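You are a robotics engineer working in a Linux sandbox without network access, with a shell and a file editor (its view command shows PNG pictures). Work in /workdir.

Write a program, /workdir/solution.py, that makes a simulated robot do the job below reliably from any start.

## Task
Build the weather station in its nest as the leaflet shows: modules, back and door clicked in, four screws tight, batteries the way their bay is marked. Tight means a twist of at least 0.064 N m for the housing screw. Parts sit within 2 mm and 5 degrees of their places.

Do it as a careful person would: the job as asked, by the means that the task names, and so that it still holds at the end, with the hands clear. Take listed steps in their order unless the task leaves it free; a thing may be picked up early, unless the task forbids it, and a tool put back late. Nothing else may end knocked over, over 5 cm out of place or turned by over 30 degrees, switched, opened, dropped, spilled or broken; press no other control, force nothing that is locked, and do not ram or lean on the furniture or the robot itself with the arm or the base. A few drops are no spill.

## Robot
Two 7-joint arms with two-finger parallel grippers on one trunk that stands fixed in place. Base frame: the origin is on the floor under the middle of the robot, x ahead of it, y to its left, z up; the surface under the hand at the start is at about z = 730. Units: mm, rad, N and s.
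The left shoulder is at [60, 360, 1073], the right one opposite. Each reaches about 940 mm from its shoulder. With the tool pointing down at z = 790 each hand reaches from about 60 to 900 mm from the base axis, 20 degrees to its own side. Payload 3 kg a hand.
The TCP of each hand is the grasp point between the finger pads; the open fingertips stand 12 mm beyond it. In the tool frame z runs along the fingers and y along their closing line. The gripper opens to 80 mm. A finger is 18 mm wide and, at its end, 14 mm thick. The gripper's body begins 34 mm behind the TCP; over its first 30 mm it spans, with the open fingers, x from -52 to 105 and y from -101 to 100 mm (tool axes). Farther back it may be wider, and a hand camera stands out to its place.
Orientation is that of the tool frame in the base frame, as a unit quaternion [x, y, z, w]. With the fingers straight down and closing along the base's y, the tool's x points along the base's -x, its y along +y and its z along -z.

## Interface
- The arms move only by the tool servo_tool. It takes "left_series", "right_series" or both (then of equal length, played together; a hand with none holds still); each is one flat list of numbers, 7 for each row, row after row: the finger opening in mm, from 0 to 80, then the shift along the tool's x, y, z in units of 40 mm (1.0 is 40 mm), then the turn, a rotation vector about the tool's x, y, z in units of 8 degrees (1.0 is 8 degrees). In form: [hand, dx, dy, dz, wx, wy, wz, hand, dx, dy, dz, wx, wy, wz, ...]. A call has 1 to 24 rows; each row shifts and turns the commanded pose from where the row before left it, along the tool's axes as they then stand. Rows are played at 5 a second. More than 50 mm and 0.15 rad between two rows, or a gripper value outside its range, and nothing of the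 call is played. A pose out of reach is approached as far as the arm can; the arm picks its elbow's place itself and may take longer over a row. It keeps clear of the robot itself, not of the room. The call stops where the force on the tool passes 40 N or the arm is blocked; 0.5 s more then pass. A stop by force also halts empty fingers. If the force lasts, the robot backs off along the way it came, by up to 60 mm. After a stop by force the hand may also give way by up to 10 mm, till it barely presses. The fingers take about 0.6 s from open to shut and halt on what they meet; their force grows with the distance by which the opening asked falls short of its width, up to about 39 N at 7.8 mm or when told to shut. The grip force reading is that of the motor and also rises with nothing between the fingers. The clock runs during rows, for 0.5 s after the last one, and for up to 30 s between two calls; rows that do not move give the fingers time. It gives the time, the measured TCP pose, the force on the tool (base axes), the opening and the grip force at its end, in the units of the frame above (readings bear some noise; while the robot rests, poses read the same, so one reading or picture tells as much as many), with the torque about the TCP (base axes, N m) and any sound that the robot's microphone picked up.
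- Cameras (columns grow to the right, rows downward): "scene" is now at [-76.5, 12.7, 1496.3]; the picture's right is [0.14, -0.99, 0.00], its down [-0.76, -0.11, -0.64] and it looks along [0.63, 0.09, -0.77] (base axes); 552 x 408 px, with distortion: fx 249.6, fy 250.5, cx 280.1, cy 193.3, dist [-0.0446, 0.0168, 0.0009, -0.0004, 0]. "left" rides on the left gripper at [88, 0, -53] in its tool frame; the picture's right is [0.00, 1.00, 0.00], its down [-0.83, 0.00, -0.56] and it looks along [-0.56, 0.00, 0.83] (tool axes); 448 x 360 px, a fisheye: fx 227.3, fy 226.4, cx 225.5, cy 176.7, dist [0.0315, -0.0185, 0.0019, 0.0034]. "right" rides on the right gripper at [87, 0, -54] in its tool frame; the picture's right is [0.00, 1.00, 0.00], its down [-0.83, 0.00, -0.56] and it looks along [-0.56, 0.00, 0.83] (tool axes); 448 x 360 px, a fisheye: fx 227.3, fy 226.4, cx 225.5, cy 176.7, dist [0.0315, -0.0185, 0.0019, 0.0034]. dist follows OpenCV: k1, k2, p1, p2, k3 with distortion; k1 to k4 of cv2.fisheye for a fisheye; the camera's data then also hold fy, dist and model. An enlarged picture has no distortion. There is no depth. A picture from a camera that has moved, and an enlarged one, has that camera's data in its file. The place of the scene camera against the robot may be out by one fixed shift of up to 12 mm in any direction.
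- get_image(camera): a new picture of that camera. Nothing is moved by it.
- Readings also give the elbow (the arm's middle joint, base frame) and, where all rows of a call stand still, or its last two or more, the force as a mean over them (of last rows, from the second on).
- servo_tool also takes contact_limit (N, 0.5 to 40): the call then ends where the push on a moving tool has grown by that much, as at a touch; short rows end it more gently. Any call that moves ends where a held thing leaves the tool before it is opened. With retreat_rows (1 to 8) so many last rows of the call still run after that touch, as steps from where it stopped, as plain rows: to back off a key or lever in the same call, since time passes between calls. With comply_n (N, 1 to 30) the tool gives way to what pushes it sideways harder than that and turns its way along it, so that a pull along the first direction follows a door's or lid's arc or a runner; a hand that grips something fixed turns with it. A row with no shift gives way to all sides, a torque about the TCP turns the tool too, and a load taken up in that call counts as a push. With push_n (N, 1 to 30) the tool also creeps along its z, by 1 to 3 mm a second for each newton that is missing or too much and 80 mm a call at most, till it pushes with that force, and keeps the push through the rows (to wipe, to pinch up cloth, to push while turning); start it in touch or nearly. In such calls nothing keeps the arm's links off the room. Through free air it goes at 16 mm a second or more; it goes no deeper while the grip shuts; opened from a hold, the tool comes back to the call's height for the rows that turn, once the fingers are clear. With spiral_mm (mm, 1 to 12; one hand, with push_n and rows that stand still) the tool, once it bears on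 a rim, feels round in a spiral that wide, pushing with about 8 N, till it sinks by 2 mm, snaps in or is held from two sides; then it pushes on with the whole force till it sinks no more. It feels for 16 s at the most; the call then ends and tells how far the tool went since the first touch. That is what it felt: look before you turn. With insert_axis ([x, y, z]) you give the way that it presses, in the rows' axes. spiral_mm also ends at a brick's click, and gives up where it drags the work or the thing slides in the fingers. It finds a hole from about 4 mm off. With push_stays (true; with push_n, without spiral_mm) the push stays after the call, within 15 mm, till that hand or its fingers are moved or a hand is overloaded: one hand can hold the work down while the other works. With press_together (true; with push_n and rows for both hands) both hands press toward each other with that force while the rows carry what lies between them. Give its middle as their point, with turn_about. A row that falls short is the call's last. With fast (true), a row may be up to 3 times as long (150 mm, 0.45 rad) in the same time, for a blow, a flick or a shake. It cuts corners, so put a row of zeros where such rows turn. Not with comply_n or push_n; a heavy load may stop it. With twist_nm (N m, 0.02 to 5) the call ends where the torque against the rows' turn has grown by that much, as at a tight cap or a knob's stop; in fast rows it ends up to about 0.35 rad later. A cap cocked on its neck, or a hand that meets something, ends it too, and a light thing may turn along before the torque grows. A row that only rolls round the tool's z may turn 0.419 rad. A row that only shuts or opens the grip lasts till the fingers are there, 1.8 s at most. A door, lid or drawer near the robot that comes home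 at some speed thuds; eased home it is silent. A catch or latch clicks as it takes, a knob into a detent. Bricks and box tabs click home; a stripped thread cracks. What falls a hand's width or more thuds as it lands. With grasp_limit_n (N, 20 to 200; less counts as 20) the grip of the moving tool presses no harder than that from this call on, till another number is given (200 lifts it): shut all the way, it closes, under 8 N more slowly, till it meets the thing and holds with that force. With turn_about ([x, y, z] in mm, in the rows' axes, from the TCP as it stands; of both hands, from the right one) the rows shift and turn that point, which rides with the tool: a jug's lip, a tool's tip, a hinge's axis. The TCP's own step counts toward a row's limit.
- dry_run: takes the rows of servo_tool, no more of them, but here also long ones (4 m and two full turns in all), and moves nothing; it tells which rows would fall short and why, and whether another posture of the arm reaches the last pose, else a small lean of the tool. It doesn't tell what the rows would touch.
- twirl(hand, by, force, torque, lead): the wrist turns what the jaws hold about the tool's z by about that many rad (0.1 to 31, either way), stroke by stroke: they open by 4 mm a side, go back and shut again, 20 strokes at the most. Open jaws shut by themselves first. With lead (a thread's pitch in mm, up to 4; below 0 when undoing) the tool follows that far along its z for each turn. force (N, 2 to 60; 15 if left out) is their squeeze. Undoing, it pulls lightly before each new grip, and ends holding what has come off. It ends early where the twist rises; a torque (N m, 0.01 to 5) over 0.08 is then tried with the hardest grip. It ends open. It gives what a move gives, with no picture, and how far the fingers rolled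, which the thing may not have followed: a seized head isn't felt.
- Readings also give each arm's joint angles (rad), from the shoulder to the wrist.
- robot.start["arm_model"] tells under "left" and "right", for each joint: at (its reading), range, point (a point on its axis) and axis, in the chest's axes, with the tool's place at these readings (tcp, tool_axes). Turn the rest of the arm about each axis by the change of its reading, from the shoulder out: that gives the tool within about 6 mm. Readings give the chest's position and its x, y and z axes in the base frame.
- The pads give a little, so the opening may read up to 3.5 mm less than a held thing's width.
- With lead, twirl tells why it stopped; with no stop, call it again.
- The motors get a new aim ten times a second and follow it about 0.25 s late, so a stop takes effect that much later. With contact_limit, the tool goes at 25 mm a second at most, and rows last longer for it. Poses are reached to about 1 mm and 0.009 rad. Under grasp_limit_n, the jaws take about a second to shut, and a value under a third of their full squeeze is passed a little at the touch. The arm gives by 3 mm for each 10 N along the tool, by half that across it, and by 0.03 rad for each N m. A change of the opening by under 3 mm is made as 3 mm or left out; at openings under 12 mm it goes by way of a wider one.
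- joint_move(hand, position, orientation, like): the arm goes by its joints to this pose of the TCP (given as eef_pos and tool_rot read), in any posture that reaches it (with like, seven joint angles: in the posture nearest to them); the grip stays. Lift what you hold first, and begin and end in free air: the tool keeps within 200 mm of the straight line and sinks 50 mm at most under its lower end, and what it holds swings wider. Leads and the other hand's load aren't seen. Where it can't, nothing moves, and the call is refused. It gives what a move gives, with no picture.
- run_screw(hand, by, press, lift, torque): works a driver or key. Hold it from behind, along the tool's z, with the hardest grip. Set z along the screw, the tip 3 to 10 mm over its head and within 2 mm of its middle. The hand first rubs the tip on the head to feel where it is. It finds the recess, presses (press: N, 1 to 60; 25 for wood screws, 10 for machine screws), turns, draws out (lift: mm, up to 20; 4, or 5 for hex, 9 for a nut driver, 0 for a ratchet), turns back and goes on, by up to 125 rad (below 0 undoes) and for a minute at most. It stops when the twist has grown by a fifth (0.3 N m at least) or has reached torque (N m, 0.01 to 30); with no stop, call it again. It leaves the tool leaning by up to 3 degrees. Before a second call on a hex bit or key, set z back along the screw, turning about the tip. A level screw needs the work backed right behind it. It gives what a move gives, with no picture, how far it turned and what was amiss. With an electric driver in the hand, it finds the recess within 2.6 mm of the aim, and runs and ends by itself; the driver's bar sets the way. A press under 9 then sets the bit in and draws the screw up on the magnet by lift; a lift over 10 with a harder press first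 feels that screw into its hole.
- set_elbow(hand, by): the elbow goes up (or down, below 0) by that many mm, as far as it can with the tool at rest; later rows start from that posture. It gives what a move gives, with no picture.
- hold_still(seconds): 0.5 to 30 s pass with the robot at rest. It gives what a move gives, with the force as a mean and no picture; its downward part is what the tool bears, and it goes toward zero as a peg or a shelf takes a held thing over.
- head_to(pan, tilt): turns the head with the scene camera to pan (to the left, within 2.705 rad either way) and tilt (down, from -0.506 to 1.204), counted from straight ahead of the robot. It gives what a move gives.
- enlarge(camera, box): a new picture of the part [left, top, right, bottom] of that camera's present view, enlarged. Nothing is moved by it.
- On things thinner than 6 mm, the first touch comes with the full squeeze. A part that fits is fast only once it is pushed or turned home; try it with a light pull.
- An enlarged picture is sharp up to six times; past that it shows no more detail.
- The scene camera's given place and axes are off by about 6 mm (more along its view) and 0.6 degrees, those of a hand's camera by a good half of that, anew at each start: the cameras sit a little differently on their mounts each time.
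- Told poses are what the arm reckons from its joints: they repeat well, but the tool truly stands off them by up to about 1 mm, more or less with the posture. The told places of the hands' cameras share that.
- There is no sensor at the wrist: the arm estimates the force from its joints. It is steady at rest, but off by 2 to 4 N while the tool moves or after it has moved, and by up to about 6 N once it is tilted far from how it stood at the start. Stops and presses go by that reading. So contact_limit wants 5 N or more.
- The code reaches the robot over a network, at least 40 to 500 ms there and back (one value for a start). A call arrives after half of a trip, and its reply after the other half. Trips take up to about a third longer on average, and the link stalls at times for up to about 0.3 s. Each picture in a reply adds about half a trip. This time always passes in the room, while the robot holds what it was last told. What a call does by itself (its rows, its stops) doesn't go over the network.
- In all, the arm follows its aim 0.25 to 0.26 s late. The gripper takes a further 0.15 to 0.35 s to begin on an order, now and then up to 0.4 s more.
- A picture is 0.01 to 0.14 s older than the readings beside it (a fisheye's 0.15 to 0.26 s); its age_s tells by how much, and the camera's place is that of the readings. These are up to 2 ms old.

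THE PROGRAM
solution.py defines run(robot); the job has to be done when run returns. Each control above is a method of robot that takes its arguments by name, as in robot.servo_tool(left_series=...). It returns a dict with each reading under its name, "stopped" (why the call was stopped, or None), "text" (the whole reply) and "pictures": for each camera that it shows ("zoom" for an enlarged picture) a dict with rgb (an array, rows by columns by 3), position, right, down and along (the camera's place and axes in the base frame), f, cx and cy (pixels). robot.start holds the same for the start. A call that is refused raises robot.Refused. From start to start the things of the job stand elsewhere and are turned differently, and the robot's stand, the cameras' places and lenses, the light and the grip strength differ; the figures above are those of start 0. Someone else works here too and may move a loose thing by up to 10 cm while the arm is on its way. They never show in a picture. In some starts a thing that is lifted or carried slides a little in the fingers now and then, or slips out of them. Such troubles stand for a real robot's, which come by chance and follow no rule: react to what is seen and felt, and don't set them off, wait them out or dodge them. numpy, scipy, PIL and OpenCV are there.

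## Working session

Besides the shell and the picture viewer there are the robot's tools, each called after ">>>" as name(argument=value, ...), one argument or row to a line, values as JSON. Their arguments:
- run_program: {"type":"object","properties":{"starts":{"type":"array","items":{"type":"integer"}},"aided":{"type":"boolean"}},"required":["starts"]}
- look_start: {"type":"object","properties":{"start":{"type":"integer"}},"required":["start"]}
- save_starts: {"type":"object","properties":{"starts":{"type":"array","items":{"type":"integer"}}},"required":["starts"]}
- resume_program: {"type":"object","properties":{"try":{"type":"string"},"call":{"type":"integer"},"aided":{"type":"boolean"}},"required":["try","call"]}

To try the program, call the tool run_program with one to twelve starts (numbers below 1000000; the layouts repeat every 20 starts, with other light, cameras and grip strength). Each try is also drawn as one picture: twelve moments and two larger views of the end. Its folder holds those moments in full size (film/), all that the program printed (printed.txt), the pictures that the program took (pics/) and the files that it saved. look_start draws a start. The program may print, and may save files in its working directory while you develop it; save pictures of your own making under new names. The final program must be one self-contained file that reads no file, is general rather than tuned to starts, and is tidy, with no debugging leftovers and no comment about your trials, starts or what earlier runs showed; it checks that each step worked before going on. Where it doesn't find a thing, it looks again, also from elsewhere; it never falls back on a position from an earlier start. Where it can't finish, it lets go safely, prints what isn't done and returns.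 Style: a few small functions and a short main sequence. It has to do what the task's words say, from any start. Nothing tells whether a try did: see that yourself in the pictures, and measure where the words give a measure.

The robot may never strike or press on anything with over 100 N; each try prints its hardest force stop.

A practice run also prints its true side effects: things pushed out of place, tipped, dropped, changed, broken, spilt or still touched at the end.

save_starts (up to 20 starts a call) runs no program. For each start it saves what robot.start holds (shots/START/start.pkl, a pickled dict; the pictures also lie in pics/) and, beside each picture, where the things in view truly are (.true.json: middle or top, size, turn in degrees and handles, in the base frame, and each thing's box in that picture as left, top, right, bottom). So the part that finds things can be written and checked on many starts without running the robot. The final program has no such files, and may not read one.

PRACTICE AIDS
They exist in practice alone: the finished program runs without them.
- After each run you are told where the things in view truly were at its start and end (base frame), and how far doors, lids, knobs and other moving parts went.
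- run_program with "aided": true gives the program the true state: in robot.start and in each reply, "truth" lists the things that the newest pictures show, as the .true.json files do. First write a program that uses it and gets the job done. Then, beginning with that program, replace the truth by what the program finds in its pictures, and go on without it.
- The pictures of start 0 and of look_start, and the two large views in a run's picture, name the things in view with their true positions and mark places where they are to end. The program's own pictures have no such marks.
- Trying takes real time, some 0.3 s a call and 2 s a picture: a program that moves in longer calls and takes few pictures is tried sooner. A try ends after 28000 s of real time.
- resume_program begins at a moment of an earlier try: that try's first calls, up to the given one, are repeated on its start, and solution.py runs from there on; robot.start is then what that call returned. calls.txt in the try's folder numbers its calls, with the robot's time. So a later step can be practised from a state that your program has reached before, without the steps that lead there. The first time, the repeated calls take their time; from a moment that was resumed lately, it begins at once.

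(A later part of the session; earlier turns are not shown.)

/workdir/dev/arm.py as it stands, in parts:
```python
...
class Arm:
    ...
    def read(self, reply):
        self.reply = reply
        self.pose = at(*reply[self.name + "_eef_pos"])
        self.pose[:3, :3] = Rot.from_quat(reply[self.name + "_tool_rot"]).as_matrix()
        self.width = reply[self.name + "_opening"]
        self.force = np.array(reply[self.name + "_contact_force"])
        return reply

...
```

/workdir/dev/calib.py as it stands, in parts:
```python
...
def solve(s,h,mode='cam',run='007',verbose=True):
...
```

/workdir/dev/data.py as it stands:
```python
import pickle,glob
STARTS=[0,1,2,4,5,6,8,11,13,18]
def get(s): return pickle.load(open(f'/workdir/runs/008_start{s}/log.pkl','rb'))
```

View /workdir/dev/m.png

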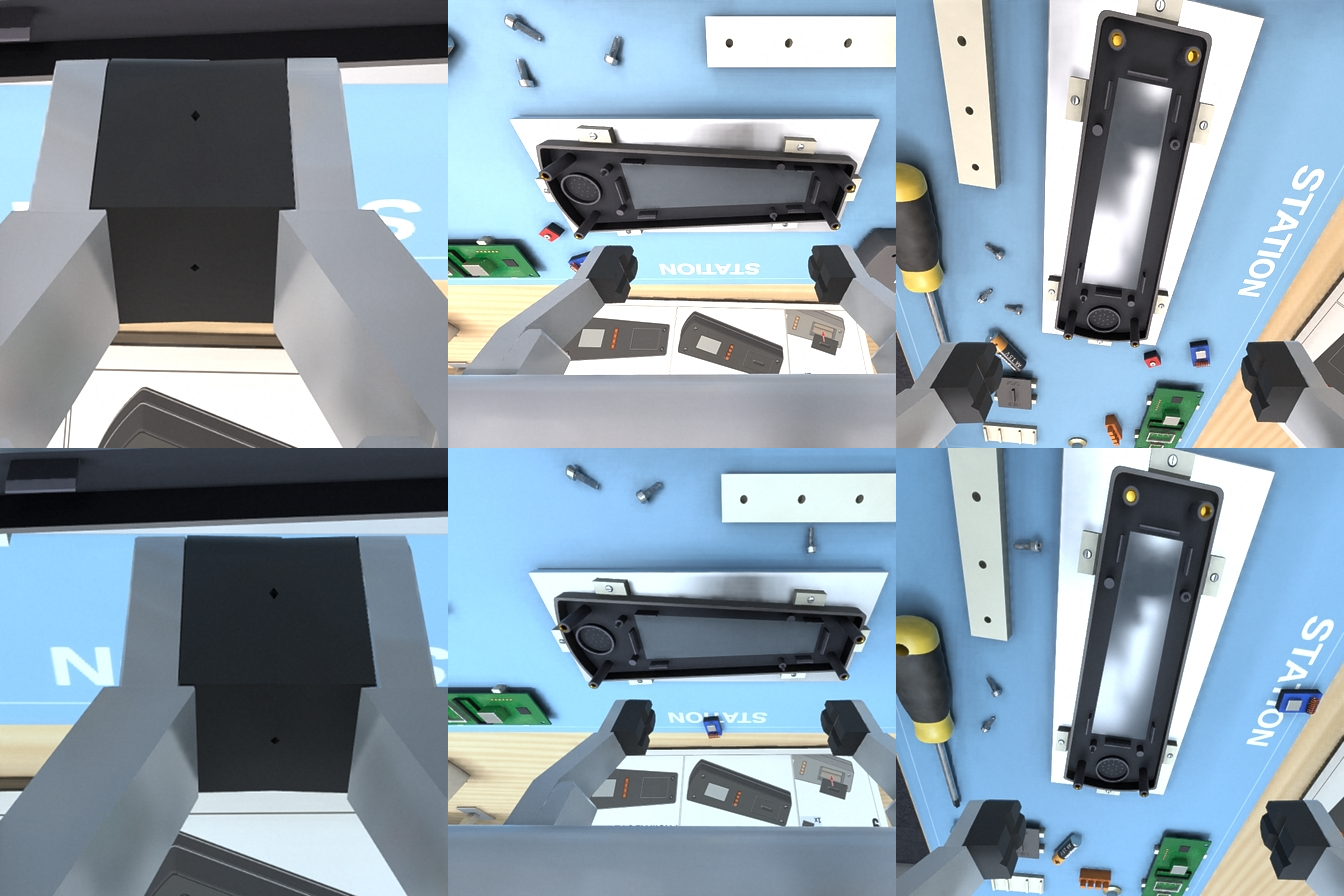

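```bash
mkdir -p /workdir/src; cd /workdir; cat > src/a_poses.py <<'EOF'
import itertools
from dataclasses import dataclass, field

import cv2
import numpy as np
from scipy.ndimage import gaussian_filter1d
from scipy.optimize import least_squares
from scipy.spatial.transform import Rotation

inv, norm = np.linalg.inv, np.linalg.norm


class Trouble(Exception):
    """A step did not work out."""


# ------------------------------------------------- poses: 4x4, in mm and degrees

def at(x=0.0, y=0.0, z=0.0):
    T = np.eye(4)
    T[:3, 3] = x, y, z
    return T


def turn(x=0.0, y=0.0, z=0.0):
    """A rotation, given by its rotation vector."""
    T = np.eye(4)
    T[:3, :3] = Rotation.from_rotvec([x, y, z], degrees=True).as_matrix()
    return T


def nudge(six):
    return at(*six[:3]) @ turn(*six[3:])


def rotvec(T):
    return Rotation.from_matrix(T[:3, :3]).as_rotvec(degrees=True)


def apply(T, points):
    return np.asarray(points, float) @ T[:3, :3].T + T[:3, 3]


def wrap(angle, middle=0.0):
    return (angle - middle + 180) % 360 - 180 + middle


def lean_and_yaw(T):
    """Splits a rotation into a yaw and a following lean about a level axis."""
    axis = np.cross([0, 0, 1], T[:3, 2])
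    lean = axis / (norm(axis) + 1e-9) * np.degrees(np.arctan2(norm(axis), T[2, 2]))
    rest = turn(*-lean) @ T
    return lean, np.degrees(np.arctan2(rest[1, 0], rest[0, 0]))


def hand_at(point, yaw):
    """The tool pointing down; at yaw 0 it closes along y, its camera toward the robot."""
    return at(*point) @ turn(z=yaw) @ DOWN


DOWN = turn(y=180)


EOF
cat > src/b_shapes.py <<'EOF'
# ------------------------------------------------- what things look like
# A shape is a list of convex solids of one colour each. Its frame is the station's (y along
# it toward the battery bay, z up), with the origin in the middle of its underside.

COLOURS = dict(black=(28, 28, 30), grey=(70, 66, 66), white=(225, 225, 225), steel=(150, 150, 150),
               brass=(165, 140, 80), copper=(185, 115, 50), orange=(160, 70, 25), red=(165, 45, 40),
               pink=(215, 130, 150), yellow=(210, 180, 60), green=(35, 105, 55), blue=(35, 55, 130))


@dataclass
class Solid:
    colour: str
    corners: np.ndarray
    sharp: bool = True


def prism(colour, outline, bottom, top=None, sharp=True):
    levels = [bottom] if top is None else [bottom, top]
    return Solid(colour, np.array([(x, y, z) for z in levels for x, y in outline], float), sharp)


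def rect(width, length, x=0.0, y=0.0):
    return [(x + i * width / 2, y + j * length / 2) for i in (-1, 1) for j in (-1, 1)]


def disc(radius, x=0.0, y=0.0):
    return [(x + radius * np.cos(a), y + radius * np.sin(a)) for a in np.arange(24) * np.pi / 12]


def mirrored(half):
    return [(side * x, y) for x, y in half for side in (-1, 1)]


def socket(colour, width, length, y):
    """The four walls on the board round a module of this size."""
    walls = [rect(width + 4, 1.5, 0, y + side * (length / 2 + 1.25)) for side in (-1, 1)]
    walls += [rect(1.5, length + 4, side * (width / 2 + 1.25), y) for side in (-1, 1)]
    return [prism(colour, wall, 1.6, 5.6) for wall in walls]


HOLES = [(-28, -96), (28, -96), (-18, 106), (18, 106)]
CASE = mirrored([(15, -117.5), (37.5, -113), (41.8, -107.7), (29, 111), (23, 117.2)])
PANEL = mirrored([(24.8, -77), (17.3, 77)])

FRONT = [prism("black", CASE, 0, 14)] + [prism("brass", disc(2.95, *hole), 32) for hole in HOLES]
GLASS = [prism("black", PANEL, 0, 3), prism("pink", rect(42, 5.5, 0, -71.5), 3),
         prism("white", rect(14.6, 30, 0, -35), 3)]
BACKLIGHT = [prism("white", PANEL, 0, 3), prism("yellow", rect(43.4, 5.7, 0, -74.1), 3)]
SPEAKER = [prism("brass", disc(13), 0, 2.2), prism("steel", disc(7), 2.2, 13.4, sharp=False),
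           prism("steel", disc(7), 13.4), prism("black", disc(5.2), 13.4)]
BOARD = [prism("green", rect(55, 146), 0, 1.6), prism("black", rect(12, 12, 0, 55), 1.6, 3),
         *socket("white", 14, 14, -55.8), *socket("white", 30, 18, -27.9), *socket("black", 40, 12, 1),
         prism("steel", rect(18, 18, 0, 26), 1.6, 12)]
PRESSURE = [prism("black", rect(14, 14), 0, 7.7), prism("red", rect(14, 14), 7.7, 9.3),
            prism("steel", disc(3), 9.3, 12.3)]
RADIO = [prism("black", rect(30, 18), 0, 7.4), prism("blue", rect(30, 18), 7.4, 9),
         prism("steel", rect(11, 11, -6), 9, 12), prism("copper", rect(5, 15, 10.5), 9, 13, sharp=False)]
KEYS = [prism("orange", rect(40, 12), 0, 13)] + [prism("orange", rect(7, 7, x), 13, 21) for x in (-15, -5, 5, 15)]
BACK = [prism("grey", CASE, 0, 24), prism("white", rect(34, 50, 0, -52.3), 24),
        prism("black", rect(38.8, 59.7, 0, 66.7), 24)] + [prism("black", disc(2.3, *hole), 24) for hole in HOLES]
SCREW = [prism("steel", disc(2), 0, 11.5), prism("steel", disc(3.5), 11.5, 16)]
BATTERY = [prism("black", disc(7.1), -25, 9), prism("copper", disc(7.1), 9, 24), prism("steel", disc(2.7), 24, 25)]
DOOR = [prism("grey", rect(37.5, 58.5), 0, 2.3)]
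PADS = [Solid("black", np.array([(9, y, z) for y in (-7.6, 7.6) for z in (-6.5, 11.5)])),
        prism("black", rect(18, 13), -6.5)]


def fingers(opening):
    """What the hand itself hides from its camera, in the tool frame."""
    pads = [rect(19, 16, 0, side * (opening / 2 + 7.5)) for side in (-1, 1)]
    arms = [rect(24, 36, 0, side * (opening / 2 + 23)) for side in (-1, 1)]
    return ([prism("black", pad, -8, 12.5) for pad in pads] + [prism("steel", arm, -34, -6) for arm in arms]
            + [prism("steel", rect(40, 200), -40, -33)])


EOF
cat > src/c_vision.py <<'EOF'
# ------------------------------------------------- seeing

def tones(rgb):
    """Log brightness and two colour contrasts, which a change of light alters little."""
    r, g, b = np.moveaxis(np.log(np.asarray(rgb, np.float32) / 255 + 0.1), -1, 0)
    return np.stack([(r + g + b) / 3, r - g, (r + g) / 2 - b], -1)


def likeness(image, colour):
    tone = tones(COLOURS[colour])
    spread = np.array([0.4, 0.13, 0.13]) + 0.2 * norm(tone[1:])
    return np.exp(-0.5 * (((image - tone) / spread) ** 2).sum(-1)).astype(np.float32)


class View:
    """A pinhole picture with the pose of its camera; what can't be seen in it is NaN."""

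    def __init__(self, image, camera, f, centre):
        self.image, self.camera, self.f, self.centre = image, camera, f, np.array(centre)

    def project(self, points, camera=None):
        seen = apply(inv(self.camera if camera is None else camera), points)
        return seen[..., :2] / np.maximum(seen[..., 2:], 5) * self.f + self.centre

    def sample(self, pixels):
        return cv2.remap(self.image, pixels.astype(np.float32), None, cv2.INTER_LINEAR, borderValue=(np.nan,) * 3)

    def draw(self, shape, pose):
        """Gives for each pixel the index of the solid in it (or -1), and the solids' outlines from far to near."""
        level = apply(inv(pose), self.camera[:3, 3])[2]
        away = [max(solid.corners[:, 2].min() - level, level - solid.corners[:, 2].max()) for solid in shape]
        index, outlines = np.full(self.image.shape[:2], -1, np.int16), {}
        for k in np.argsort(np.negative(away), kind="stable"):
            pixels = self.project(apply(pose, shape[k].corners)).astype(np.float32)
            hull = cv2.convexHull(pixels, returnPoints=False)[:, 0]
            cv2.fillConvexPoly(index, np.rint(pixels[hull] * 16).astype(np.int32), int(k), shift=4)
            outlines[k] = shape[k].corners[hull]
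        return index, outlines

    def hide(self, shape, pose):
        hidden = (self.draw(shape, pose)[0] >= 0).astype(np.uint8)
        self.image[cv2.dilate(hidden, np.ones((5, 5))) > 0] = np.nan

    def from_above(self, middle, half, grain):
        """The view redrawn true to scale (grain in mm a pixel) for the level square round middle."""
        n = int(half / grain)
        offsets = np.arange(-n, n + 1) * grain
        grid = np.dstack(np.meshgrid(offsets, -offsets) + (np.zeros((2 * n + 1,) * 2),)) + middle
        dx, dy, height = self.camera[:3, 3] - middle
        camera = at(*self.camera[:3, 3]) @ turn(x=180)
        return View(self.sample(self.project(grid)), camera, height / grain, (n + dx / grain, n - dy / grain))


def extent(shape):
    """The middle of a shape and its radius about it."""
    corners = np.vstack([solid.corners for solid in shape])
    middle = (corners.min(0) + corners.max(0)) / 2
    return middle, norm(corners - middle, axis=1).max()


def stencils(view, shape, pose):
    """For each colour of the shape: weights that compare where it should be with where it shouldn't."""
    index = view.draw(shape, pose)[0]
    ring = cv2.dilate((index >= 0).astype(np.uint8), np.ones((7, 7))) > 0
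    masks = {solid.colour: np.isin(index, [k for k, other in enumerate(shape) if other.colour == solid.colour])
             for solid in shape}
    total = sum(mask.sum() ** 0.3 for mask in masks.values())
    return {colour: np.float32((mask / mask.sum() - (ring & ~mask) / (ring & ~mask).sum()) * mask.sum() ** 0.3 / total)
            for colour, mask in masks.items() if mask.any()}


def search(view, shape, poses, reach):
    """Slides the shape level by up to reach from each of the poses; gives (score, pose) of the best places."""
    middle, radius = extent(shape)
    spot, grain = apply(poses[0], middle), radius / 22
    small, large = view.from_above(spot, 26 * grain, grain), view.from_above(spot, reach + 26 * grain, grain)
    like = {solid.colour: np.nan_to_num(likeness(large.image, solid.colour)) for solid in shape}
    scores = np.array([sum(cv2.matchTemplate(like[colour], stencil, cv2.TM_CCORR)
                           for colour, stencil in stencils(small, shape, pose).items()) for pose in poses])
    best, half = scores.max(0), len(scores[0]) // 2
    rows, columns = np.nonzero((best == cv2.dilate(best, np.ones((31, 31)))) & (best > 0.1))
    return [(best[r, c], at((c - half) * grain, (half - r) * grain) @ poses[scores[:, r, c].argmax()])
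            for r, c in zip(rows, columns)]


def outline_points(view, shape, pose):
    """Points on the visible outlines, with their outward normals and the tones expected on either side."""
    index, outlines = view.draw(shape, pose)
    points, normals, owners = [], [], []
    for k, corners in outlines.items():
        if shape[k].sharp:
            loop = np.vstack([corners, corners[:1]])
            steps = np.diff(view.project(apply(pose, loop)), axis=0)
            way = np.r_[0, np.cumsum(norm(steps, axis=1))]
            marks = np.arange(2, way[-1], 4)
            along = steps[np.searchsorted(way, marks) - 1]
            points.append(np.stack([np.interp(marks, way, axis) for axis in loop.T], 1))
            normals.append(along[:, ::-1] * [1, -1] / norm(along, axis=1, keepdims=True))
            owners += [k] * len(marks)
    points, normals, owners = np.vstack(points), np.vstack(normals), np.array(owners, int)
    pixels = view.project(apply(pose, points))
    inside, outside = (index[tuple(np.clip(np.rint(pixels + s * normals), 0, np.array(index.shape[::-1]) - 1)
                                   .astype(int).T[::-1])] for s in (-1.5, 2))
    order = np.r_[np.argsort(list(outlines)), -1]
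    tone = np.vstack([tones([COLOURS[solid.colour] for solid in shape]), [np.nan] * 3])
    keep = (inside == owners) & (order[outside] < order[owners]) & (tone[outside] != tone[owners]).any(1)
    return points[keep], normals[keep], tone[owners][keep], tone[outside][keep]


@dataclass
class Edges:
    """Points of a shape, and the lines in a picture on which they were found."""
    view: View
    points: np.ndarray
    normals: np.ndarray
    found: np.ndarray
    grain: float
    sought: int

    def misfit(self, pose, camera=None):
        return ((self.view.project(apply(pose, self.points), camera) - self.found) * self.normals).sum(1) * self.grain


def find_edges(view, shape, pose, reach):
    """Looks up to reach mm to either side of the shape's outlines for the step in tone that belongs there."""
    points, normals, inside, outside = outline_points(view, shape, pose)
    if not len(points):
        return Edges(view, points, normals, normals, 1.0, 0)
    grain = np.median(apply(inv(view.camera) @ pose, points)[:, 2]) / view.f
    span = int(min(reach / grain, 40)) + 4
    across, pixels = np.arange(-span, span + 1), view.project(apply(pose, points))
    lines = pixels[:, None] + across[:, None] * normals[:, None]
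    profiles = sum(view.sample(lines + s * normals[:, None, ::-1] * [1, -1]) for s in (-1.3, 0, 1.3)) / 3
    seen = np.isfinite(profiles[:, span - 3:span + 4]).all((1, 2))
    contrast = np.where(np.isnan(outside), profiles[:, -3:].mean(1), outside) - inside
    contrast /= norm(contrast, axis=1, keepdims=True) + 1e-6
    slope = np.nan_to_num((gaussian_filter1d(profiles, 1, axis=1, order=1, truncate=2.5) * contrast[:, None]).sum(2))
    left, mid, right = slope[:, :-2], slope[:, 1:-1], slope[:, 2:]
    merit = (mid > left) * (mid >= right) * (mid > 0.02) * np.sqrt(abs(mid)) * np.exp(-(across[1:-1] / span) ** 2)
    rows = np.nonzero(seen & (merit.max(1) > 0))[0]
    peak = rows, merit[rows].argmax(1)
    offset = across[1:-1][peak[1]] + (right - left)[peak] / (4 * mid - 2 * left - 2 * right)[peak]
    return Edges(view, points[rows], normals[rows], pixels[rows] + offset[:, None] * normals[rows], grain, seen.sum())


def weighed(misfit, reach):
    """Misfits scaled so that stray ones count little, and a picture as much as twelve good to 0.15 mm."""
    return misfit / np.sqrt(1 + (4 * misfit / reach) ** 2) / 0.15 * np.sqrt(12 / max(len(misfit), 50))


def fit(views, shape, guess, freedom, reaches=(3, 2, 1.2, 0.8, 0.8)):
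    """The pose whose outlines suit the views best, and the share of them that is really seen there.

    freedom tells how far the guess may be out in base x, y, z and about them."""
    pivot = at(*apply(guess, extent(shape)[0]))
    six = np.zeros(6)

    def posed(six):
        return pivot @ nudge(six) @ inv(pivot) @ guess

    for reach in reaches:
        edges = [find_edges(view, shape, posed(six), reach) for view in views]
        six = least_squares(lambda six: np.hstack([weighed(e.misfit(posed(six)), reach) for e in edges]
                                                  + [six / freedom]), six, max_nfev=8).x
    hits = sum((abs(e.misfit(posed(six))) < 0.25 + e.grain / 2).sum() for e in edges)
    return posed(six), hits / max(sum(e.sought for e in edges), 20)


def calibrate(views, pads, pose):
    """The correction to a hand camera's told pose, from views of the front housing and of the closed pads."""
    twelve = np.zeros(12)
    told = [view.camera for view in views + [pads]]
    freedom = np.array([5, 5, 5, 0.5, 0.5, 0.5, 20, 20, 5, 0.3, 0.3, 10])

    def poses(twelve):
        return [pose @ nudge(twelve[6:])] * len(views) + [np.eye(4)]

    def misfits(twelve):
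        return np.hstack([weighed(e.misfit(T, camera @ nudge(twelve[:6])), reach)
                          for e, T, camera in zip(edges, poses(twelve), told)] + [twelve / freedom])

    for reach in (8, 5, 3, 2, 1.2, 0.8, 0.8):
        for view, camera in zip(views + [pads], told):
            view.camera = camera @ nudge(twelve[:6])
        edges = [find_edges(view, PADS if view is pads else FRONT, T, reach)
                 for view, T in zip(views + [pads], poses(twelve))]
        twelve = least_squares(misfits, twelve, max_nfev=8).x
    return nudge(twelve[:6]), poses(twelve)[0]


def camera_of(picture):
    camera = at(*picture["position"])
    camera[:3, :3] = Rotation.from_matrix(np.c_[picture["right"], picture["down"], picture["along"]]).as_matrix()
    return camera


def view_of(picture, camera):
    return View(tones(picture["rgb"]), camera, picture["f"], (picture["cx"], picture["cy"]))


EOF
cat > dev/v.py <<'EOF'
import sys; sys.path.insert(0,'/workdir/dev')
from data import *
for f in ('a_poses','b_shapes','c_vision'): exec(compile(open(f'/workdir/src/{f}.py').read(),f,'exec'))
np.set_printoptions(precision=2,suppress=True,linewidth=170)
def rgb_of(view):
    L,a,b=np.moveaxis(np.nan_to_num(view.image,nan=-1),-1,0); rg=L+b/3
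    return np.clip((np.exp(np.dstack([rg-b,rg-a/2,rg+a/2]))-.1)*255,0,255).astype(np.uint8)
def overlay(view,shape,pose,reach=.8,size=448,gamma=.7,text=''):
    im=(255*(rgb_of(view)/255.)**gamma).astype(np.uint8); k=size/im.shape[0]; im=cv2.resize(im,None,fx=k,fy=k,interpolation=cv2.INTER_CUBIC)
    pts=outline_points(view,shape,pose)[0]
    for u in view.project(apply(pose,pts)): cv2.circle(im,tuple(np.int32(((u+.5)*k-.5)*16)),10,(0,0,255),-1,cv2.LINE_AA,4)
    e=find_edges(view,shape,pose,reach)
    for u in e.found: cv2.circle(im,tuple(np.int32(((u+.5)*k-.5)*16)),8,(0,255,0),-1,cv2.LINE_AA,4)
    cv2.putText(im,text,(3,14),0,.45,(0,0,0),3); cv2.putText(im,text,(3,14),0,.45,(255,255,255),1)
    return im
def sheet(ims,cols,out='/workdir/dev/m.png'):
    h=max(i.shape[0] for i in ims); w=max(i.shape[1] for i in ims)
    ims=[np.pad(i,((0,h-i.shape[0]),(0,w-i.shape[1]),(0,0))) for i in ims]
    ims+= [ims[0]*0]*(-len(ims)%cols)
    cv2.imwrite(out,np.vstack([np.hstack(ims[i:i+cols]) for i in range(0,len(ims),cols)]))
def mk(e,D=np.eye(4),hide=True):
    v=view_of(e['pic'],camera_of(e['pic'])@D)
    if hide: v.hide(fingers(e['w']),e['pose'])
    return v
def padview(e):
    return view_of(e['pic'],inv(e['pose'])@camera_of(e['pic']))
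EOF
cat > dev/c1.py <<'EOF'
from v import *
import time
ims=[]
for s in STARTS:
    N,LOG,TR=get(s)
    for h in ('left','right'):
        t=time.time()
        V=[mk(e) for e in LOG if e['tag']=='nest' and e['hand']==h]; pe=[e for e in LOG if e['tag']=='pad' and e['hand']==h][0]; p=padview(pe)
        D,T=calibrate(V,p,at(*N))
        q=[find_edges(v,FRONT,T,.8) for v in V]+[find_edges(p,PADS,np.eye(4),.8)]
        print(s,h,D[:3,3],rotvec(D),T[:3,3]-N,rotvec(T),['%.2f'%((abs(e.misfit(T if e.view is not p else np.eye(4)))<.25+e.grain/2).sum()/e.sought) for e in q],'%.1fs'%(time.time()-t))
        if s in (0,5) and h=='left': ims+=[overlay(p,PADS,np.eye(4))]+[overlay(v,FRONT,T) for v in V[1:]]
sheet(ims,3)
EOF
cd dev; python3 c1.py
```

```text
0 left [2.14 5.25 3.53] [1.19 0.55 0.36] [ 1.45  1.86 -7.43] [ 0.25 -0.06 -0.08] ['0.45', '0.64', '0.52', '0.30'] 0.3s
0 right [ 1.54 -4.08 -3.83] [-0.5  -0.11 -0.18] [-1.13  0.35 -6.23] [-0.14  0.16 -0.17] ['0.38', '0.66', '0.61', '0.27'] 0.2s
1 left [ 1.22 -3.48  0.31] [-0.74  0.48  0.28] [ 0.86  1.43 -1.4 ] [0.15 0.17 0.29] ['0.38', '0.66', '0.49', '0.43'] 0.2s
1 right [ 0.55 -3.68 -4.12] [-0.88  0.58  0.22] [-1.15  0.61 -0.09] [ 0.1  -0.03  0.16] ['0.41', '0.66', '0.56', '0.36'] 0.2s
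2 left [ 2.3  -1.11 -0.97] [-0.53  0.45  0.07] [ 1.22 -0.12 -4.91] [-0.08  0.12  0.01] ['0.43', '0.67', '0.71', '0.35'] 0.2s
2 right [-1.22  4.01  2.09] [ 0.9  -0.27 -0.44] [ 1.86 -1.54 -5.02] [-0.03  0.09  0.29] ['0.49', '0.64', '0.50', '0.58'] 0.2s
4 left [0.93 2.81 2.47] [0.67 0.37 0.17] [ 0.16  2.59 -4.19] [0.11 0.02 0.02] ['0.50', '0.64', '0.62', '0.31'] 0.2s
4 right [-1.4  -3.91 -0.83] [-1.09  0.08  0.06] [0.59 1.26 4.  ] [0.09 0.04 0.21] ['0.74', '0.28', '0.51', '0.32'] 0.2s
5 left [ 3.21 -2.09 -1.55] [-0.85 -1.22 -0.61] [ 1.73 -1.1  -2.79] [ 0.02 -0.03  0.39] ['0.49', '0.54', '0.63', '0.40'] 0.2s
5 right [-1.73 -2.47 -1.61] [-0.6  -0.46 -0.05] [ 0.72  0.05 -0.21] [-0.    0.01 -0.28] ['0.33', '0.62', '0.64', '0.36'] 0.2s
6 left [ 0.39  0.18 -0.31] [0.34 0.2  0.25] [ 0.36  3.13 -4.98] [ 0.09  0.1  -0.49] ['0.46', '0.60', '0.60', '0.50'] 0.2s
6 right [-0.15 -0.77  1.19] [-0.5   0.41  0.3 ] [0.59 1.25 3.58] [ 0.05 -0.05 -0.27] ['0.46', '0.65', '0.59', '0.31'] 0.2s
8 left [-0.34 -4.3  -5.17] [-1.2   0.16  0.1 ] [ 0.96  0.9  -1.82] [0.16 0.2  0.17] ['0.48', '0.66', '0.49', '0.48'] 0.3s
8 right [-0.54 -3.41 -2.69] [-0.76  0.05 -0.03] [-0.33 -0.09 -0.89] [-0.04  0.09 -0.28] ['0.41', '0.64', '0.59', '0.51'] 0.2s
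11 left [-0.04 -0.46 -4.32] [-0.51  0.21  0.16] [ 0.98  1.96 -1.8 ] [ 0.14  0.06 -0.2 ] ['0.46', '0.71', '0.56', '0.34'] 0.2s
11 right [-0.83 -2.42 -2.57] [-0.71  0.13 -0.1 ] [ 0.48  0.65 -0.37] [-0.06  0.13  0.07] ['0.35', '0.69', '0.62', '0.38'] 0.2s
13 left [ 3.4  -3.25 -2.43] [-0.95 -0.19 -0.17] [-0.08  0.79 -1.07] [-0.12  0.08  0.26] ['0.39', '0.69', '0.73', '0.38'] 0.2s
13 right [-0.57 -2.38 -1.08] [-0.39 -0.34 -0.14] [ 0.45 -0.24 -4.64] [-0.13 -0.08 -0.06] ['0.53', '0.36', '0.60', '0.43'] 0.2s
18 left [-2.51 -2.34 -2.59] [-0.82 -0.07 -0.05] [ 0.12  1.32 -2.08] [-0.03  0.12  0.09] ['0.37', '0.66', '0.70', '0.48'] 0.2s
18 right [ 0.4  -3.14 -3.58] [-1.03  0.33  0.38] [-0.67  0.74  7.98] [ 0.09  0.02 -0.46] ['0.37', '0.69', '0.61', '0.28'] 0.2s
```

View /workdir/dev/m.png

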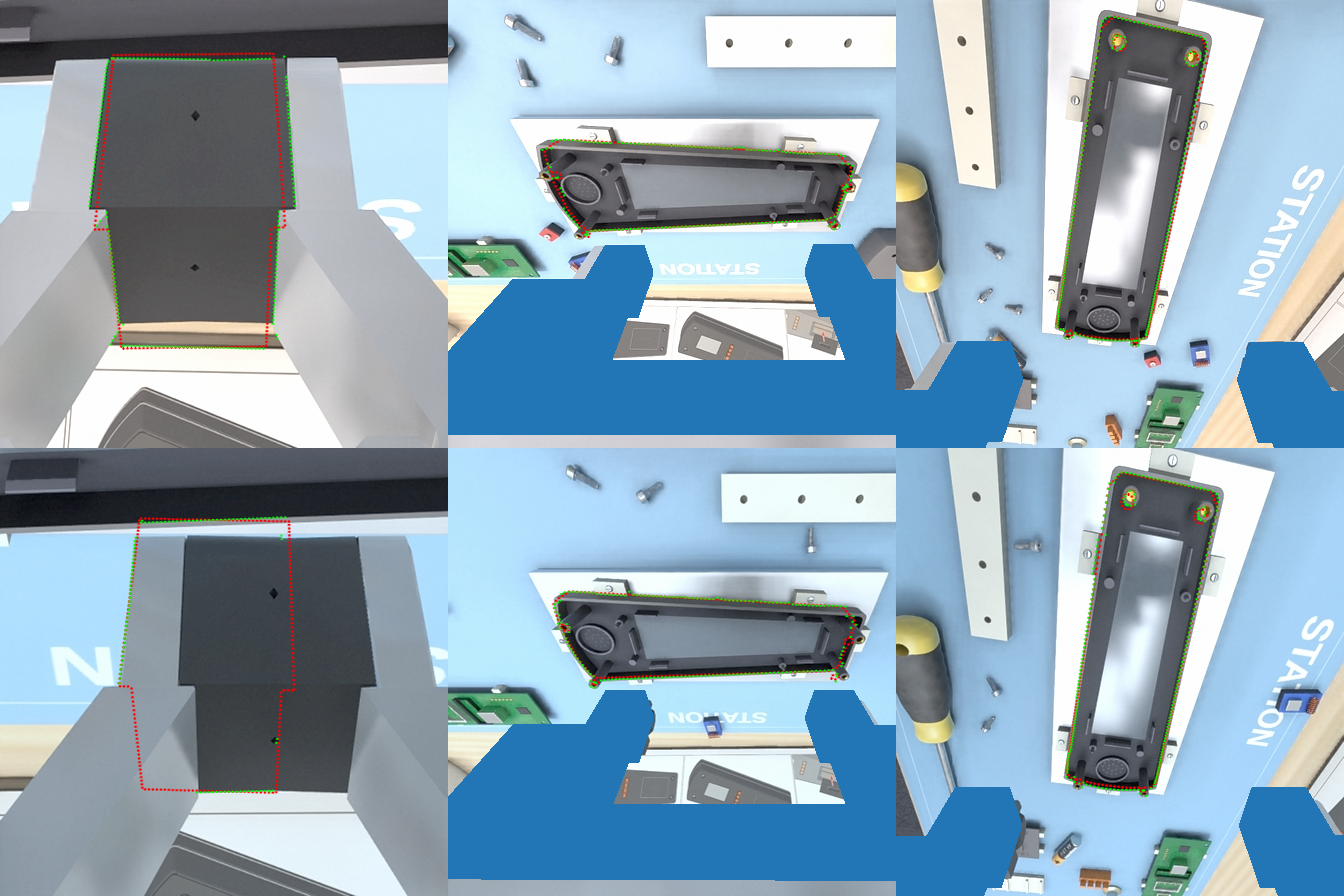

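```bash
cd /workdir; cat dev/calib.py | head -70
```

```text
import pickle,numpy as np,sys,cv2
from scipy.optimize import least_squares
from scipy.spatial.transform import Rotation as Rot
np.set_printoptions(precision=2,suppress=True,linewidth=170)
def campose(c):
    M=np.array([c['right'],c['down'],c['along']]).T
    u,_,v=np.linalg.svd(M); return np.array(c['position']),u@v
def inserts(rgb):
    a=rgb.astype(np.float32); k=4
    ch=(a[...,0]-a[...,2])/(a.sum(2)+60)
    ch=cv2.resize(cv2.GaussianBlur(ch,(0,0),.7),None,fx=k,fy=k,interpolation=cv2.INTER_LINEAR)
    out=[]
    for c in cv2.findContours((ch>.09).astype(np.uint8),cv2.RETR_EXTERNAL,cv2.CHAIN_APPROX_NONE)[0]:
        if len(c)<100: continue
        h=cv2.convexHull(c); m=cv2.moments(h); d=2*np.sqrt(m['m00']/np.pi)/k
        (x,y),(a1,a2),_=cv2.fitEllipse(c)
        if abs(np.pi*a1*a2/4/m['m00']-1)<.08 and 12<d<60: out.append(((m['m10']/m['m00']+.5)/k-.5,(m['m01']/m['m00']+.5)/k-.5,max(a1,a2)/k))
    return out
INS=np.array([[-29,-99,0],[29,-99,0],[-18.5,108,0],[18.5,108,0.]])
def proj(P,c,pos,M):
    q=(P-pos)@M; return q[...,:2]/q[...,2:]*c['f']+[c['cx'],c['cy']]
NOM=np.array([[0,1,0],[-.8273,0,-.5617],[-.5617,0,.8273]]).T
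def solve(s,h,mode='cam',run='007',verbose=True):
    N,LOG=pickle.load(open(f'/workdir/runs/{run}_start{s}/log.pkl','rb'))
    obs=[]
    for l in LOG:
        if l['hand']!=h or l['tag']!='nest': continue
        c=l['pic'];pos,M=campose(c)
        pr=proj(INS+N+[0,0,8],c,pos,M)
        for u,v,d in inserts(c['rgb']):
            e=np.linalg.norm(pr-[u,v],axis=1)
            if e.min()<c['f']*.05: obs.append((l,e.argmin(),np.array([u,v]),d))
    ks=[campose(o[0]['pic']) for o in obs]
    Kp=np.mean([o[0]['R'].T@(k[0]-o[0]['p']) for o,k in zip(obs,ks)],0)
    KR=Rot.from_matrix([o[0]['R'].T@k[1] for o,k in zip(obs,ks)]).mean().as_matrix()
    def res(x):
        Mc=Rot.from_rotvec(x[3:6]).as_matrix()@NOM; r=[]
        for (l,i,uv,d),(pos,M) in zip(obs,ks):
            if mode=='cam': R=M@KR.T; p=pos-R@Kp
            else: R,p=l['R'],l['p']
            P=x[6:].reshape(4,3)[i]; c=p+R@x[:3]
            r+=list((proj(P,l['pic'],c,R@Mc)-uv)/l['pic']['f']*np.linalg.norm(P-c))
        return np.array(r)
    o=least_squares(res,np.r_[87,0,-54,0,0,0,(INS+N+[0,0,8]).ravel()],loss='soft_l1',f_scale=.3)
    x=o.x; P=x[6:].reshape(4,3)
    if verbose: print(s,h,mode,len(obs),'rms %.2f'%np.sqrt(np.mean(res(x)**2)),'told',Kp,'cam',x[:3],'rot',np.degrees(x[3:6]),'\n   ',(P-N*[1,1,0]).ravel(),'dia %.2f'%np.median([o[3]/o[0]['pic']['f']*(P[o[1]]-k[0])@k[1][:,2] for o,k in zip(obs,ks)]))
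    return x,Kp,KR
if __name__=='__main__':
    for s in (0,21,42,63):
        for h in ('left','right'):
            for m in ('cam','tool'): solve(s,h,m)
```

```bash
cd /workdir; python3 - <<'EOF'
import re
s=open('src/c_vision.py').read()
a=s.index('def calibrate'); b=s.index('def camera_of')
s=s[:a]+'''def calibrate(sights, station):
    """The correction to a hand camera's told pose, and the station's pose.

    Each sight is a view of the nest, or one of the closed pads with the tool's pose."""
    told = [view.camera for view, _ in sights]
    freedom = np.array([4, 4, 4, 0.4, 0.4, 0.4, 20, 20, 5, 0.3, 0.3, 10])
    twelve = np.zeros(12)
    _, seen, tool, camera = max((score, pose, tool, view.camera) for view, tool in sights if tool is not None
                                for score, pose in search(view, PADS, [tool], 14))
    twelve[:3] = (tool - seen)[:3, 3] @ camera[:3, :3]

    def poses(twelve):
        return [station @ nudge(twelve[6:]) if tool is None else tool for _, tool in sights]

    def misfits(twelve):
        return np.hstack([weighed(e.misfit(pose, camera @ nudge(twelve[:6])), reach)
                          for e, pose, camera in zip(edges, poses(twelve), told)] + [twelve / freedom])

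    for reach in (8, 8, 5, 3, 2, 1.2, 0.8, 0.8):
        for (view, _), camera in zip(sights, told):
            view.camera = camera @ nudge(twelve[:6])
        edges = [find_edges(view, NEST if tool is None else PADS, pose, reach)
                 for (view, tool), pose in zip(sights, poses(twelve))]
        twelve = least_squares(misfits, twelve, max_nfev=8).x
    return nudge(twelve[:6]), station @ nudge(twelve[6:])


'''+s[b:]
open('src/c_vision.py','w').write(s)
s=open('src/b_shapes.py').read()
s=s.replace('GLASS = [','NEST = [prism("white", rect(110, 258), -7, 0)] + FRONT\nGLASS = [')
s=s.replace("for y in (-7.6, 7.6) for z in (-6.5, 11.5)])),\n        prism(\"black\", rect(18, 13), -6.5)]","for y in (-8, 8) for z in (-5, 11.5)])),\n        prism(\"black\", rect(18, 14), -5)]")
open('src/b_shapes.py','w').write(s)
EOF
cat > dev/refine.py <<'EOF'
from v import *
def bary(shape,pts):
    """each point as a mix of two corners of a solid"""
    C=np.vstack([s.corners for s in shape]); I=[];J=[];o=0
    for s in shape:
        n=len(s.corners); i,j=np.triu_indices(n,1); I+=list(i+o);J+=list(j+o);o+=n
    I,J=np.array(I),np.array(J); A,B=C[I],C[J]; d=B-A; L=(d*d).sum(1)+1e-9
    out=[]
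    for p in pts:
        t=np.clip(((p-A)*d).sum(1)/L,0,1); e=norm(A+t[:,None]*d-p,axis=1)+1e-6*np.sqrt(L); k=e.argmin(); out.append((I[k],J[k],t[k]))
    out=np.array(out).reshape(-1,3); return out[:,0].astype(int),out[:,1].astype(int),out[:,2:]
def step(make,dims,sig,items,reach,dims0):
    """items: (list of (edges, key, fn(x)->(pose,camera)), n, freedom). make(dims)->{key:shape}"""
    names=list(dims); S=make(dims); C={k:np.vstack([s.corners for s in v]) for k,v in S.items()}
    dC=[{k:(np.vstack([s.corners for s in v])-C[k])/.01 for k,v in make({**dims,n:dims[n]+.01}).items()} for n in names]
    H=np.diag([1/sig.get(n,1.)**2 for n in names]); g=H@np.array([dims[n]-dims0[n] for n in names]); rs=[]
    for obs,fr in items:
        n=len(fr); Jx=[];Jd=[];R=[]
        for e,key,fn in obs:
            if len(e.points)<3: continue
            r=e.misfit(*fn(np.zeros(n))); w=1/np.sqrt(1+(4*r/reach)**2)**2/.15*np.sqrt(12/max(len(r),50)); rs.append(r)
            Jx.append(np.stack([(e.misfit(*fn(np.eye(n)[i]*.01))-r)/.01 for i in range(n)],1)*w[:,None])
            i,j,t=bary(S[key],e.points); P=e.points; col=[]
            for d in dC:
                e.points=P+.01*(d[key][i]*(1-t)+d[key][j]*t); col.append((e.misfit(*fn(np.zeros(n)))-r)/.01)
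            e.points=P; Jd.append(np.stack(col,1)*w[:,None]); R.append(r*w)
        if not R: continue
        Jx,Jd,R=np.vstack(Jx),np.vstack(Jd),np.hstack(R)
        A=inv(Jx.T@Jx+np.diag(1/np.array(fr,float)**2)); B=Jd.T@Jx
        H+=Jd.T@Jd-B@A@B.T; g+=Jd.T@R-B@A@Jx.T@R
    d=-np.linalg.solve(H,g); sd=np.sqrt(np.diag(inv(H)))
    return {n:dims[n]+x for n,x in zip(names,d)},dict(zip(names,sd)),np.median(abs(np.hstack(rs)))
EOF
cat > dev/c2.py <<'EOF'
from refine import *
import v as V
def make(d):
    case=mirrored([(d['x%d'%i],d['y%d'%i]) for i in range(6)])
    holes=[(-d['hx0'],d['hy0']),(d['hx0'],d['hy0']),(-d['hx1'],d['hy1']),(d['hx1'],d['hy1'])]
    front=[prism('black',case,d['zb'],d['zt'])]+[prism('brass',disc(d['r'],*h),d['zi']) for h in holes]
    return dict(N=[prism('white',rect(d['pw'],d['pl']),d['pz'],0)]+front,
      P=[Solid('black',np.array([(9,y,z) for y in (-d['fy'],d['fy']) for z in (d['fz0'],d['fz1'])])),prism('black',rect(9+d['bx'],2*d['by'],(9-d['bx'])/2),d['fz0'])])
d=dict(pw=110,pl=258,pz=-7,zb=1,zt=14,r=2.95,zi=32,hx0=28,hy0=-96,hx1=18,hy1=106,fy=8,fz0=-5,fz1=11.5,bx=9,by=7)
for i,(x,y) in enumerate([(10,-117.3),(36,-113),(41.8,-107),(29.3,109),(27.5,114.5),(22,117.2)]): d['x%d'%i]=x; d['y%d'%i]=y
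d0=dict(d); sig=dict.fromkeys(d,2.)
SETS=[]
for s in STARTS:
    N,LOG,TR=get(s)
    for h in ('left','right'): SETS.append((s,h,N,[e for e in LOG if e['tag'] in('nest','pad') and e['hand']==h]))
for it in range(5):
    S=make(d); V.NEST,V.PADS=S['N'],S['P']; items=[]; ims=[]; CAL={}
    for s,h,N,E in SETS:
        sights=[(mk(e,hide=e['tag']=='nest'),None if e['tag']=='nest' else e['pose']) for e in E]
        D,T=calibrate(sights,at(*N)); obs=[]; CAL[s,h]=D
        reach=(2,1.5,1,.8,.8)[it]
        for v,tool in sights:
            e=find_edges(v,S['N' if tool is None else 'P'],T if tool is None else tool,reach)
            obs.append((e,'N' if tool is None else 'P',(lambda x,v=v,tool=tool,T=T:(T@nudge(x[6:]) if tool is None else tool,v.camera@nudge(x[:6])))))
        items.append((obs,[4,4,4,.4,.4,.4,20,20,1,.3,.3,10]))
        if it==4:
            print(s,h[0],D[:3,3],rotvec(D),T[:3,3]-N,rotvec(T),' '.join('%.2f'%((abs(e.misfit(*f(np.zeros(12))))<.25+e.grain/2).sum()/e.sought) for e,_,f in obs))
            if (s,h) in ((0,'left'),(5,'right')): ims+=[overlay(v,S['N' if t is None else 'P'],T if t is None else t) for v,t in sights[1:]]
    d,sd,m=step(make,d,sig,items,reach,d0); print(it,'med %.3f'%m)
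print(' '.join('%s=%.2f(%.2f)'%(k,d[k],sd[k]) for k in d)); sheet(ims,3); pickle.dump(CAL,open('cal.pkl','wb'))
EOF
cd dev; time python3 c2.py
```

```text
0 med 0.370
1 med 0.255
2 med 0.174
3 med 0.149
0 l [2.57 4.91 3.35] [ 0.37 -0.    0.09] [-1.01 -1.54  2.2 ] [ 0.01  0.09 -0.1 ] 0.64 0.66 0.64 0.79
0 r [ 1.5   1.18 -3.51] [ 0.21  0.13 -0.02] [-1.14  1.38  0.79] [-0.06  0.08 -0.13] 0.66 0.65 0.62 0.79
1 l [ 0.96 -1.65  2.03] [ 0.06 -0.12  0.06] [-1.53 -1.31  2.42] [-0.18  0.18  0.13] 0.64 0.57 0.66 0.79
1 r [ 2.05 -0.59  0.14] [-0.15  0.34  0.14] [-0.6   0.33  1.53] [0.   0.   0.17] 0.67 0.67 0.69 0.88
2 l [ 3.52  2.82 -0.61] [0.1  0.24 0.1 ] [0.64 0.6  0.93] [-0.01 -0.09 -0.02] 0.67 0.66 0.73 0.78
2 r [-1.16  1.59  3.19] [-0.11  0.32  0.07] [-0.19  1.73  1.67] [ 0.13  0.04 -0.04] 0.66 0.61 0.61 0.79
4 l [2.48 1.41 4.46] [-0.24 -0.52 -0.22] [-1.08 -1.24  1.21] [-0.11 -0.05 -0.02] 0.69 0.50 0.71 0.83
4 r [-2.43 -5.35  5.18] [0.13 0.25 0.28] [ 1.25 -0.83 -1.3 ] [-0.    0.01 -0.19] 0.04 0.06 0.03 0.66
5 l [-3.54  0.18 -0.12] [ 0.21 -0.44 -0.02] [-1.55 -1.05  1.59] [ 0.01  0.1  -0.06] 0.66 0.62 0.65 0.80
5 r [-3.46 -0.93  1.4 ] [-0.25  0.15  0.12] [1.08 0.06 1.95] [ 0.06 -0.09 -0.15] 0.65 0.61 0.67 0.79
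6 l [-0.09 -2.04  1.38] [-0.74 -0.22 -0.1 ] [-1.26 -0.44  1.18] [-0.17  0.12 -0.35] 0.67 0.64 0.71 0.80
6 r [ 0.09 -6.52 -1.86] [0.48 0.22 0.35] [0.17 3.92 0.12] [-0.11  0.05 -0.51] 0.13 0.24 0.35 0.46
8 l [-1.12 -0.53 -2.67] [-0.01 -0.03  0.01] [-0.14  0.04  1.11] [-0.13 -0.02  0.02] 0.65 0.63 0.61 0.80
8 r [ 0.55 -0.4   1.03] [-0.02  0.05 -0.18] [-0.36  0.19  1.62] [-0.1   0.   -0.14] 0.66 0.63 0.66 0.95
11 l [-0.94  1.62 -1.59] [ 0.16  0.08 -0.01] [0.17 0.38 0.54] [-0.01 -0.04 -0.12] 0.68 0.67 0.73 0.94
11 r [ 0.09 -0.56  0.2 ] [-0.15  0.23  0.01] [0.03 0.94 2.06] [-0.01 -0.04  0.07] 0.66 0.66 0.70 0.86
13 l [ 2.03 -0.6   0.07] [-0.45  0.    0.07] [0.47 1.03 1.04] [-0.06 -0.11  0.15] 0.69 0.64 0.71 0.94
13 r [-0.13 -0.76 -1.99] [-0.35 -0.12 -0.15] [ 0.01 -0.11  1.43] [0.01 0.05 0.09] 0.66 0.65 0.67 0.79
18 l [-3.12 -0.3  -0.08] [-0.15 -0.32 -0.09] [-0.89  0.04  0.69] [-0.08  0.03 -0.06] 0.66 0.63 0.69 0.80
18 r [ 1.67 -5.93  5.46] [-0.43  0.44  0.17] [-1.52  1.37  1.93] [ 0.23 -0.14 -0.17] 0.69 0.60 0.65 0.67
4 med 0.145
pw=110.81(0.08) pl=258.92(0.16) pz=-2.62(0.26) zb=1.56(0.20) zt=13.42(0.21) r=2.96(0.08) zi=32.76(0.22) hx0=27.98(0.17) hy0=-95.94(0.19) hx1=18.03(0.14) hy1=106.15(0.20) fy=8.38(0.02) fz0=-6.04(0.24) fz1=10.52(0.25) bx=8.41(0.14) by=6.97(0.03) x0=10.15(1.22) y0=-117.44(0.26) x1=35.78(1.15) y1=-112.88(0.46) x2=41.96(0.06) y2=-107.43(0.26) x3=29.36(0.11) y3=109.34(1.53) x4=28.69(0.19) y4=114.66(0.35) x5=22.68(0.51) y5=117.12(0.13)
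real	0m49.141s
user	1m24.982s
sys	0m0.792s
```

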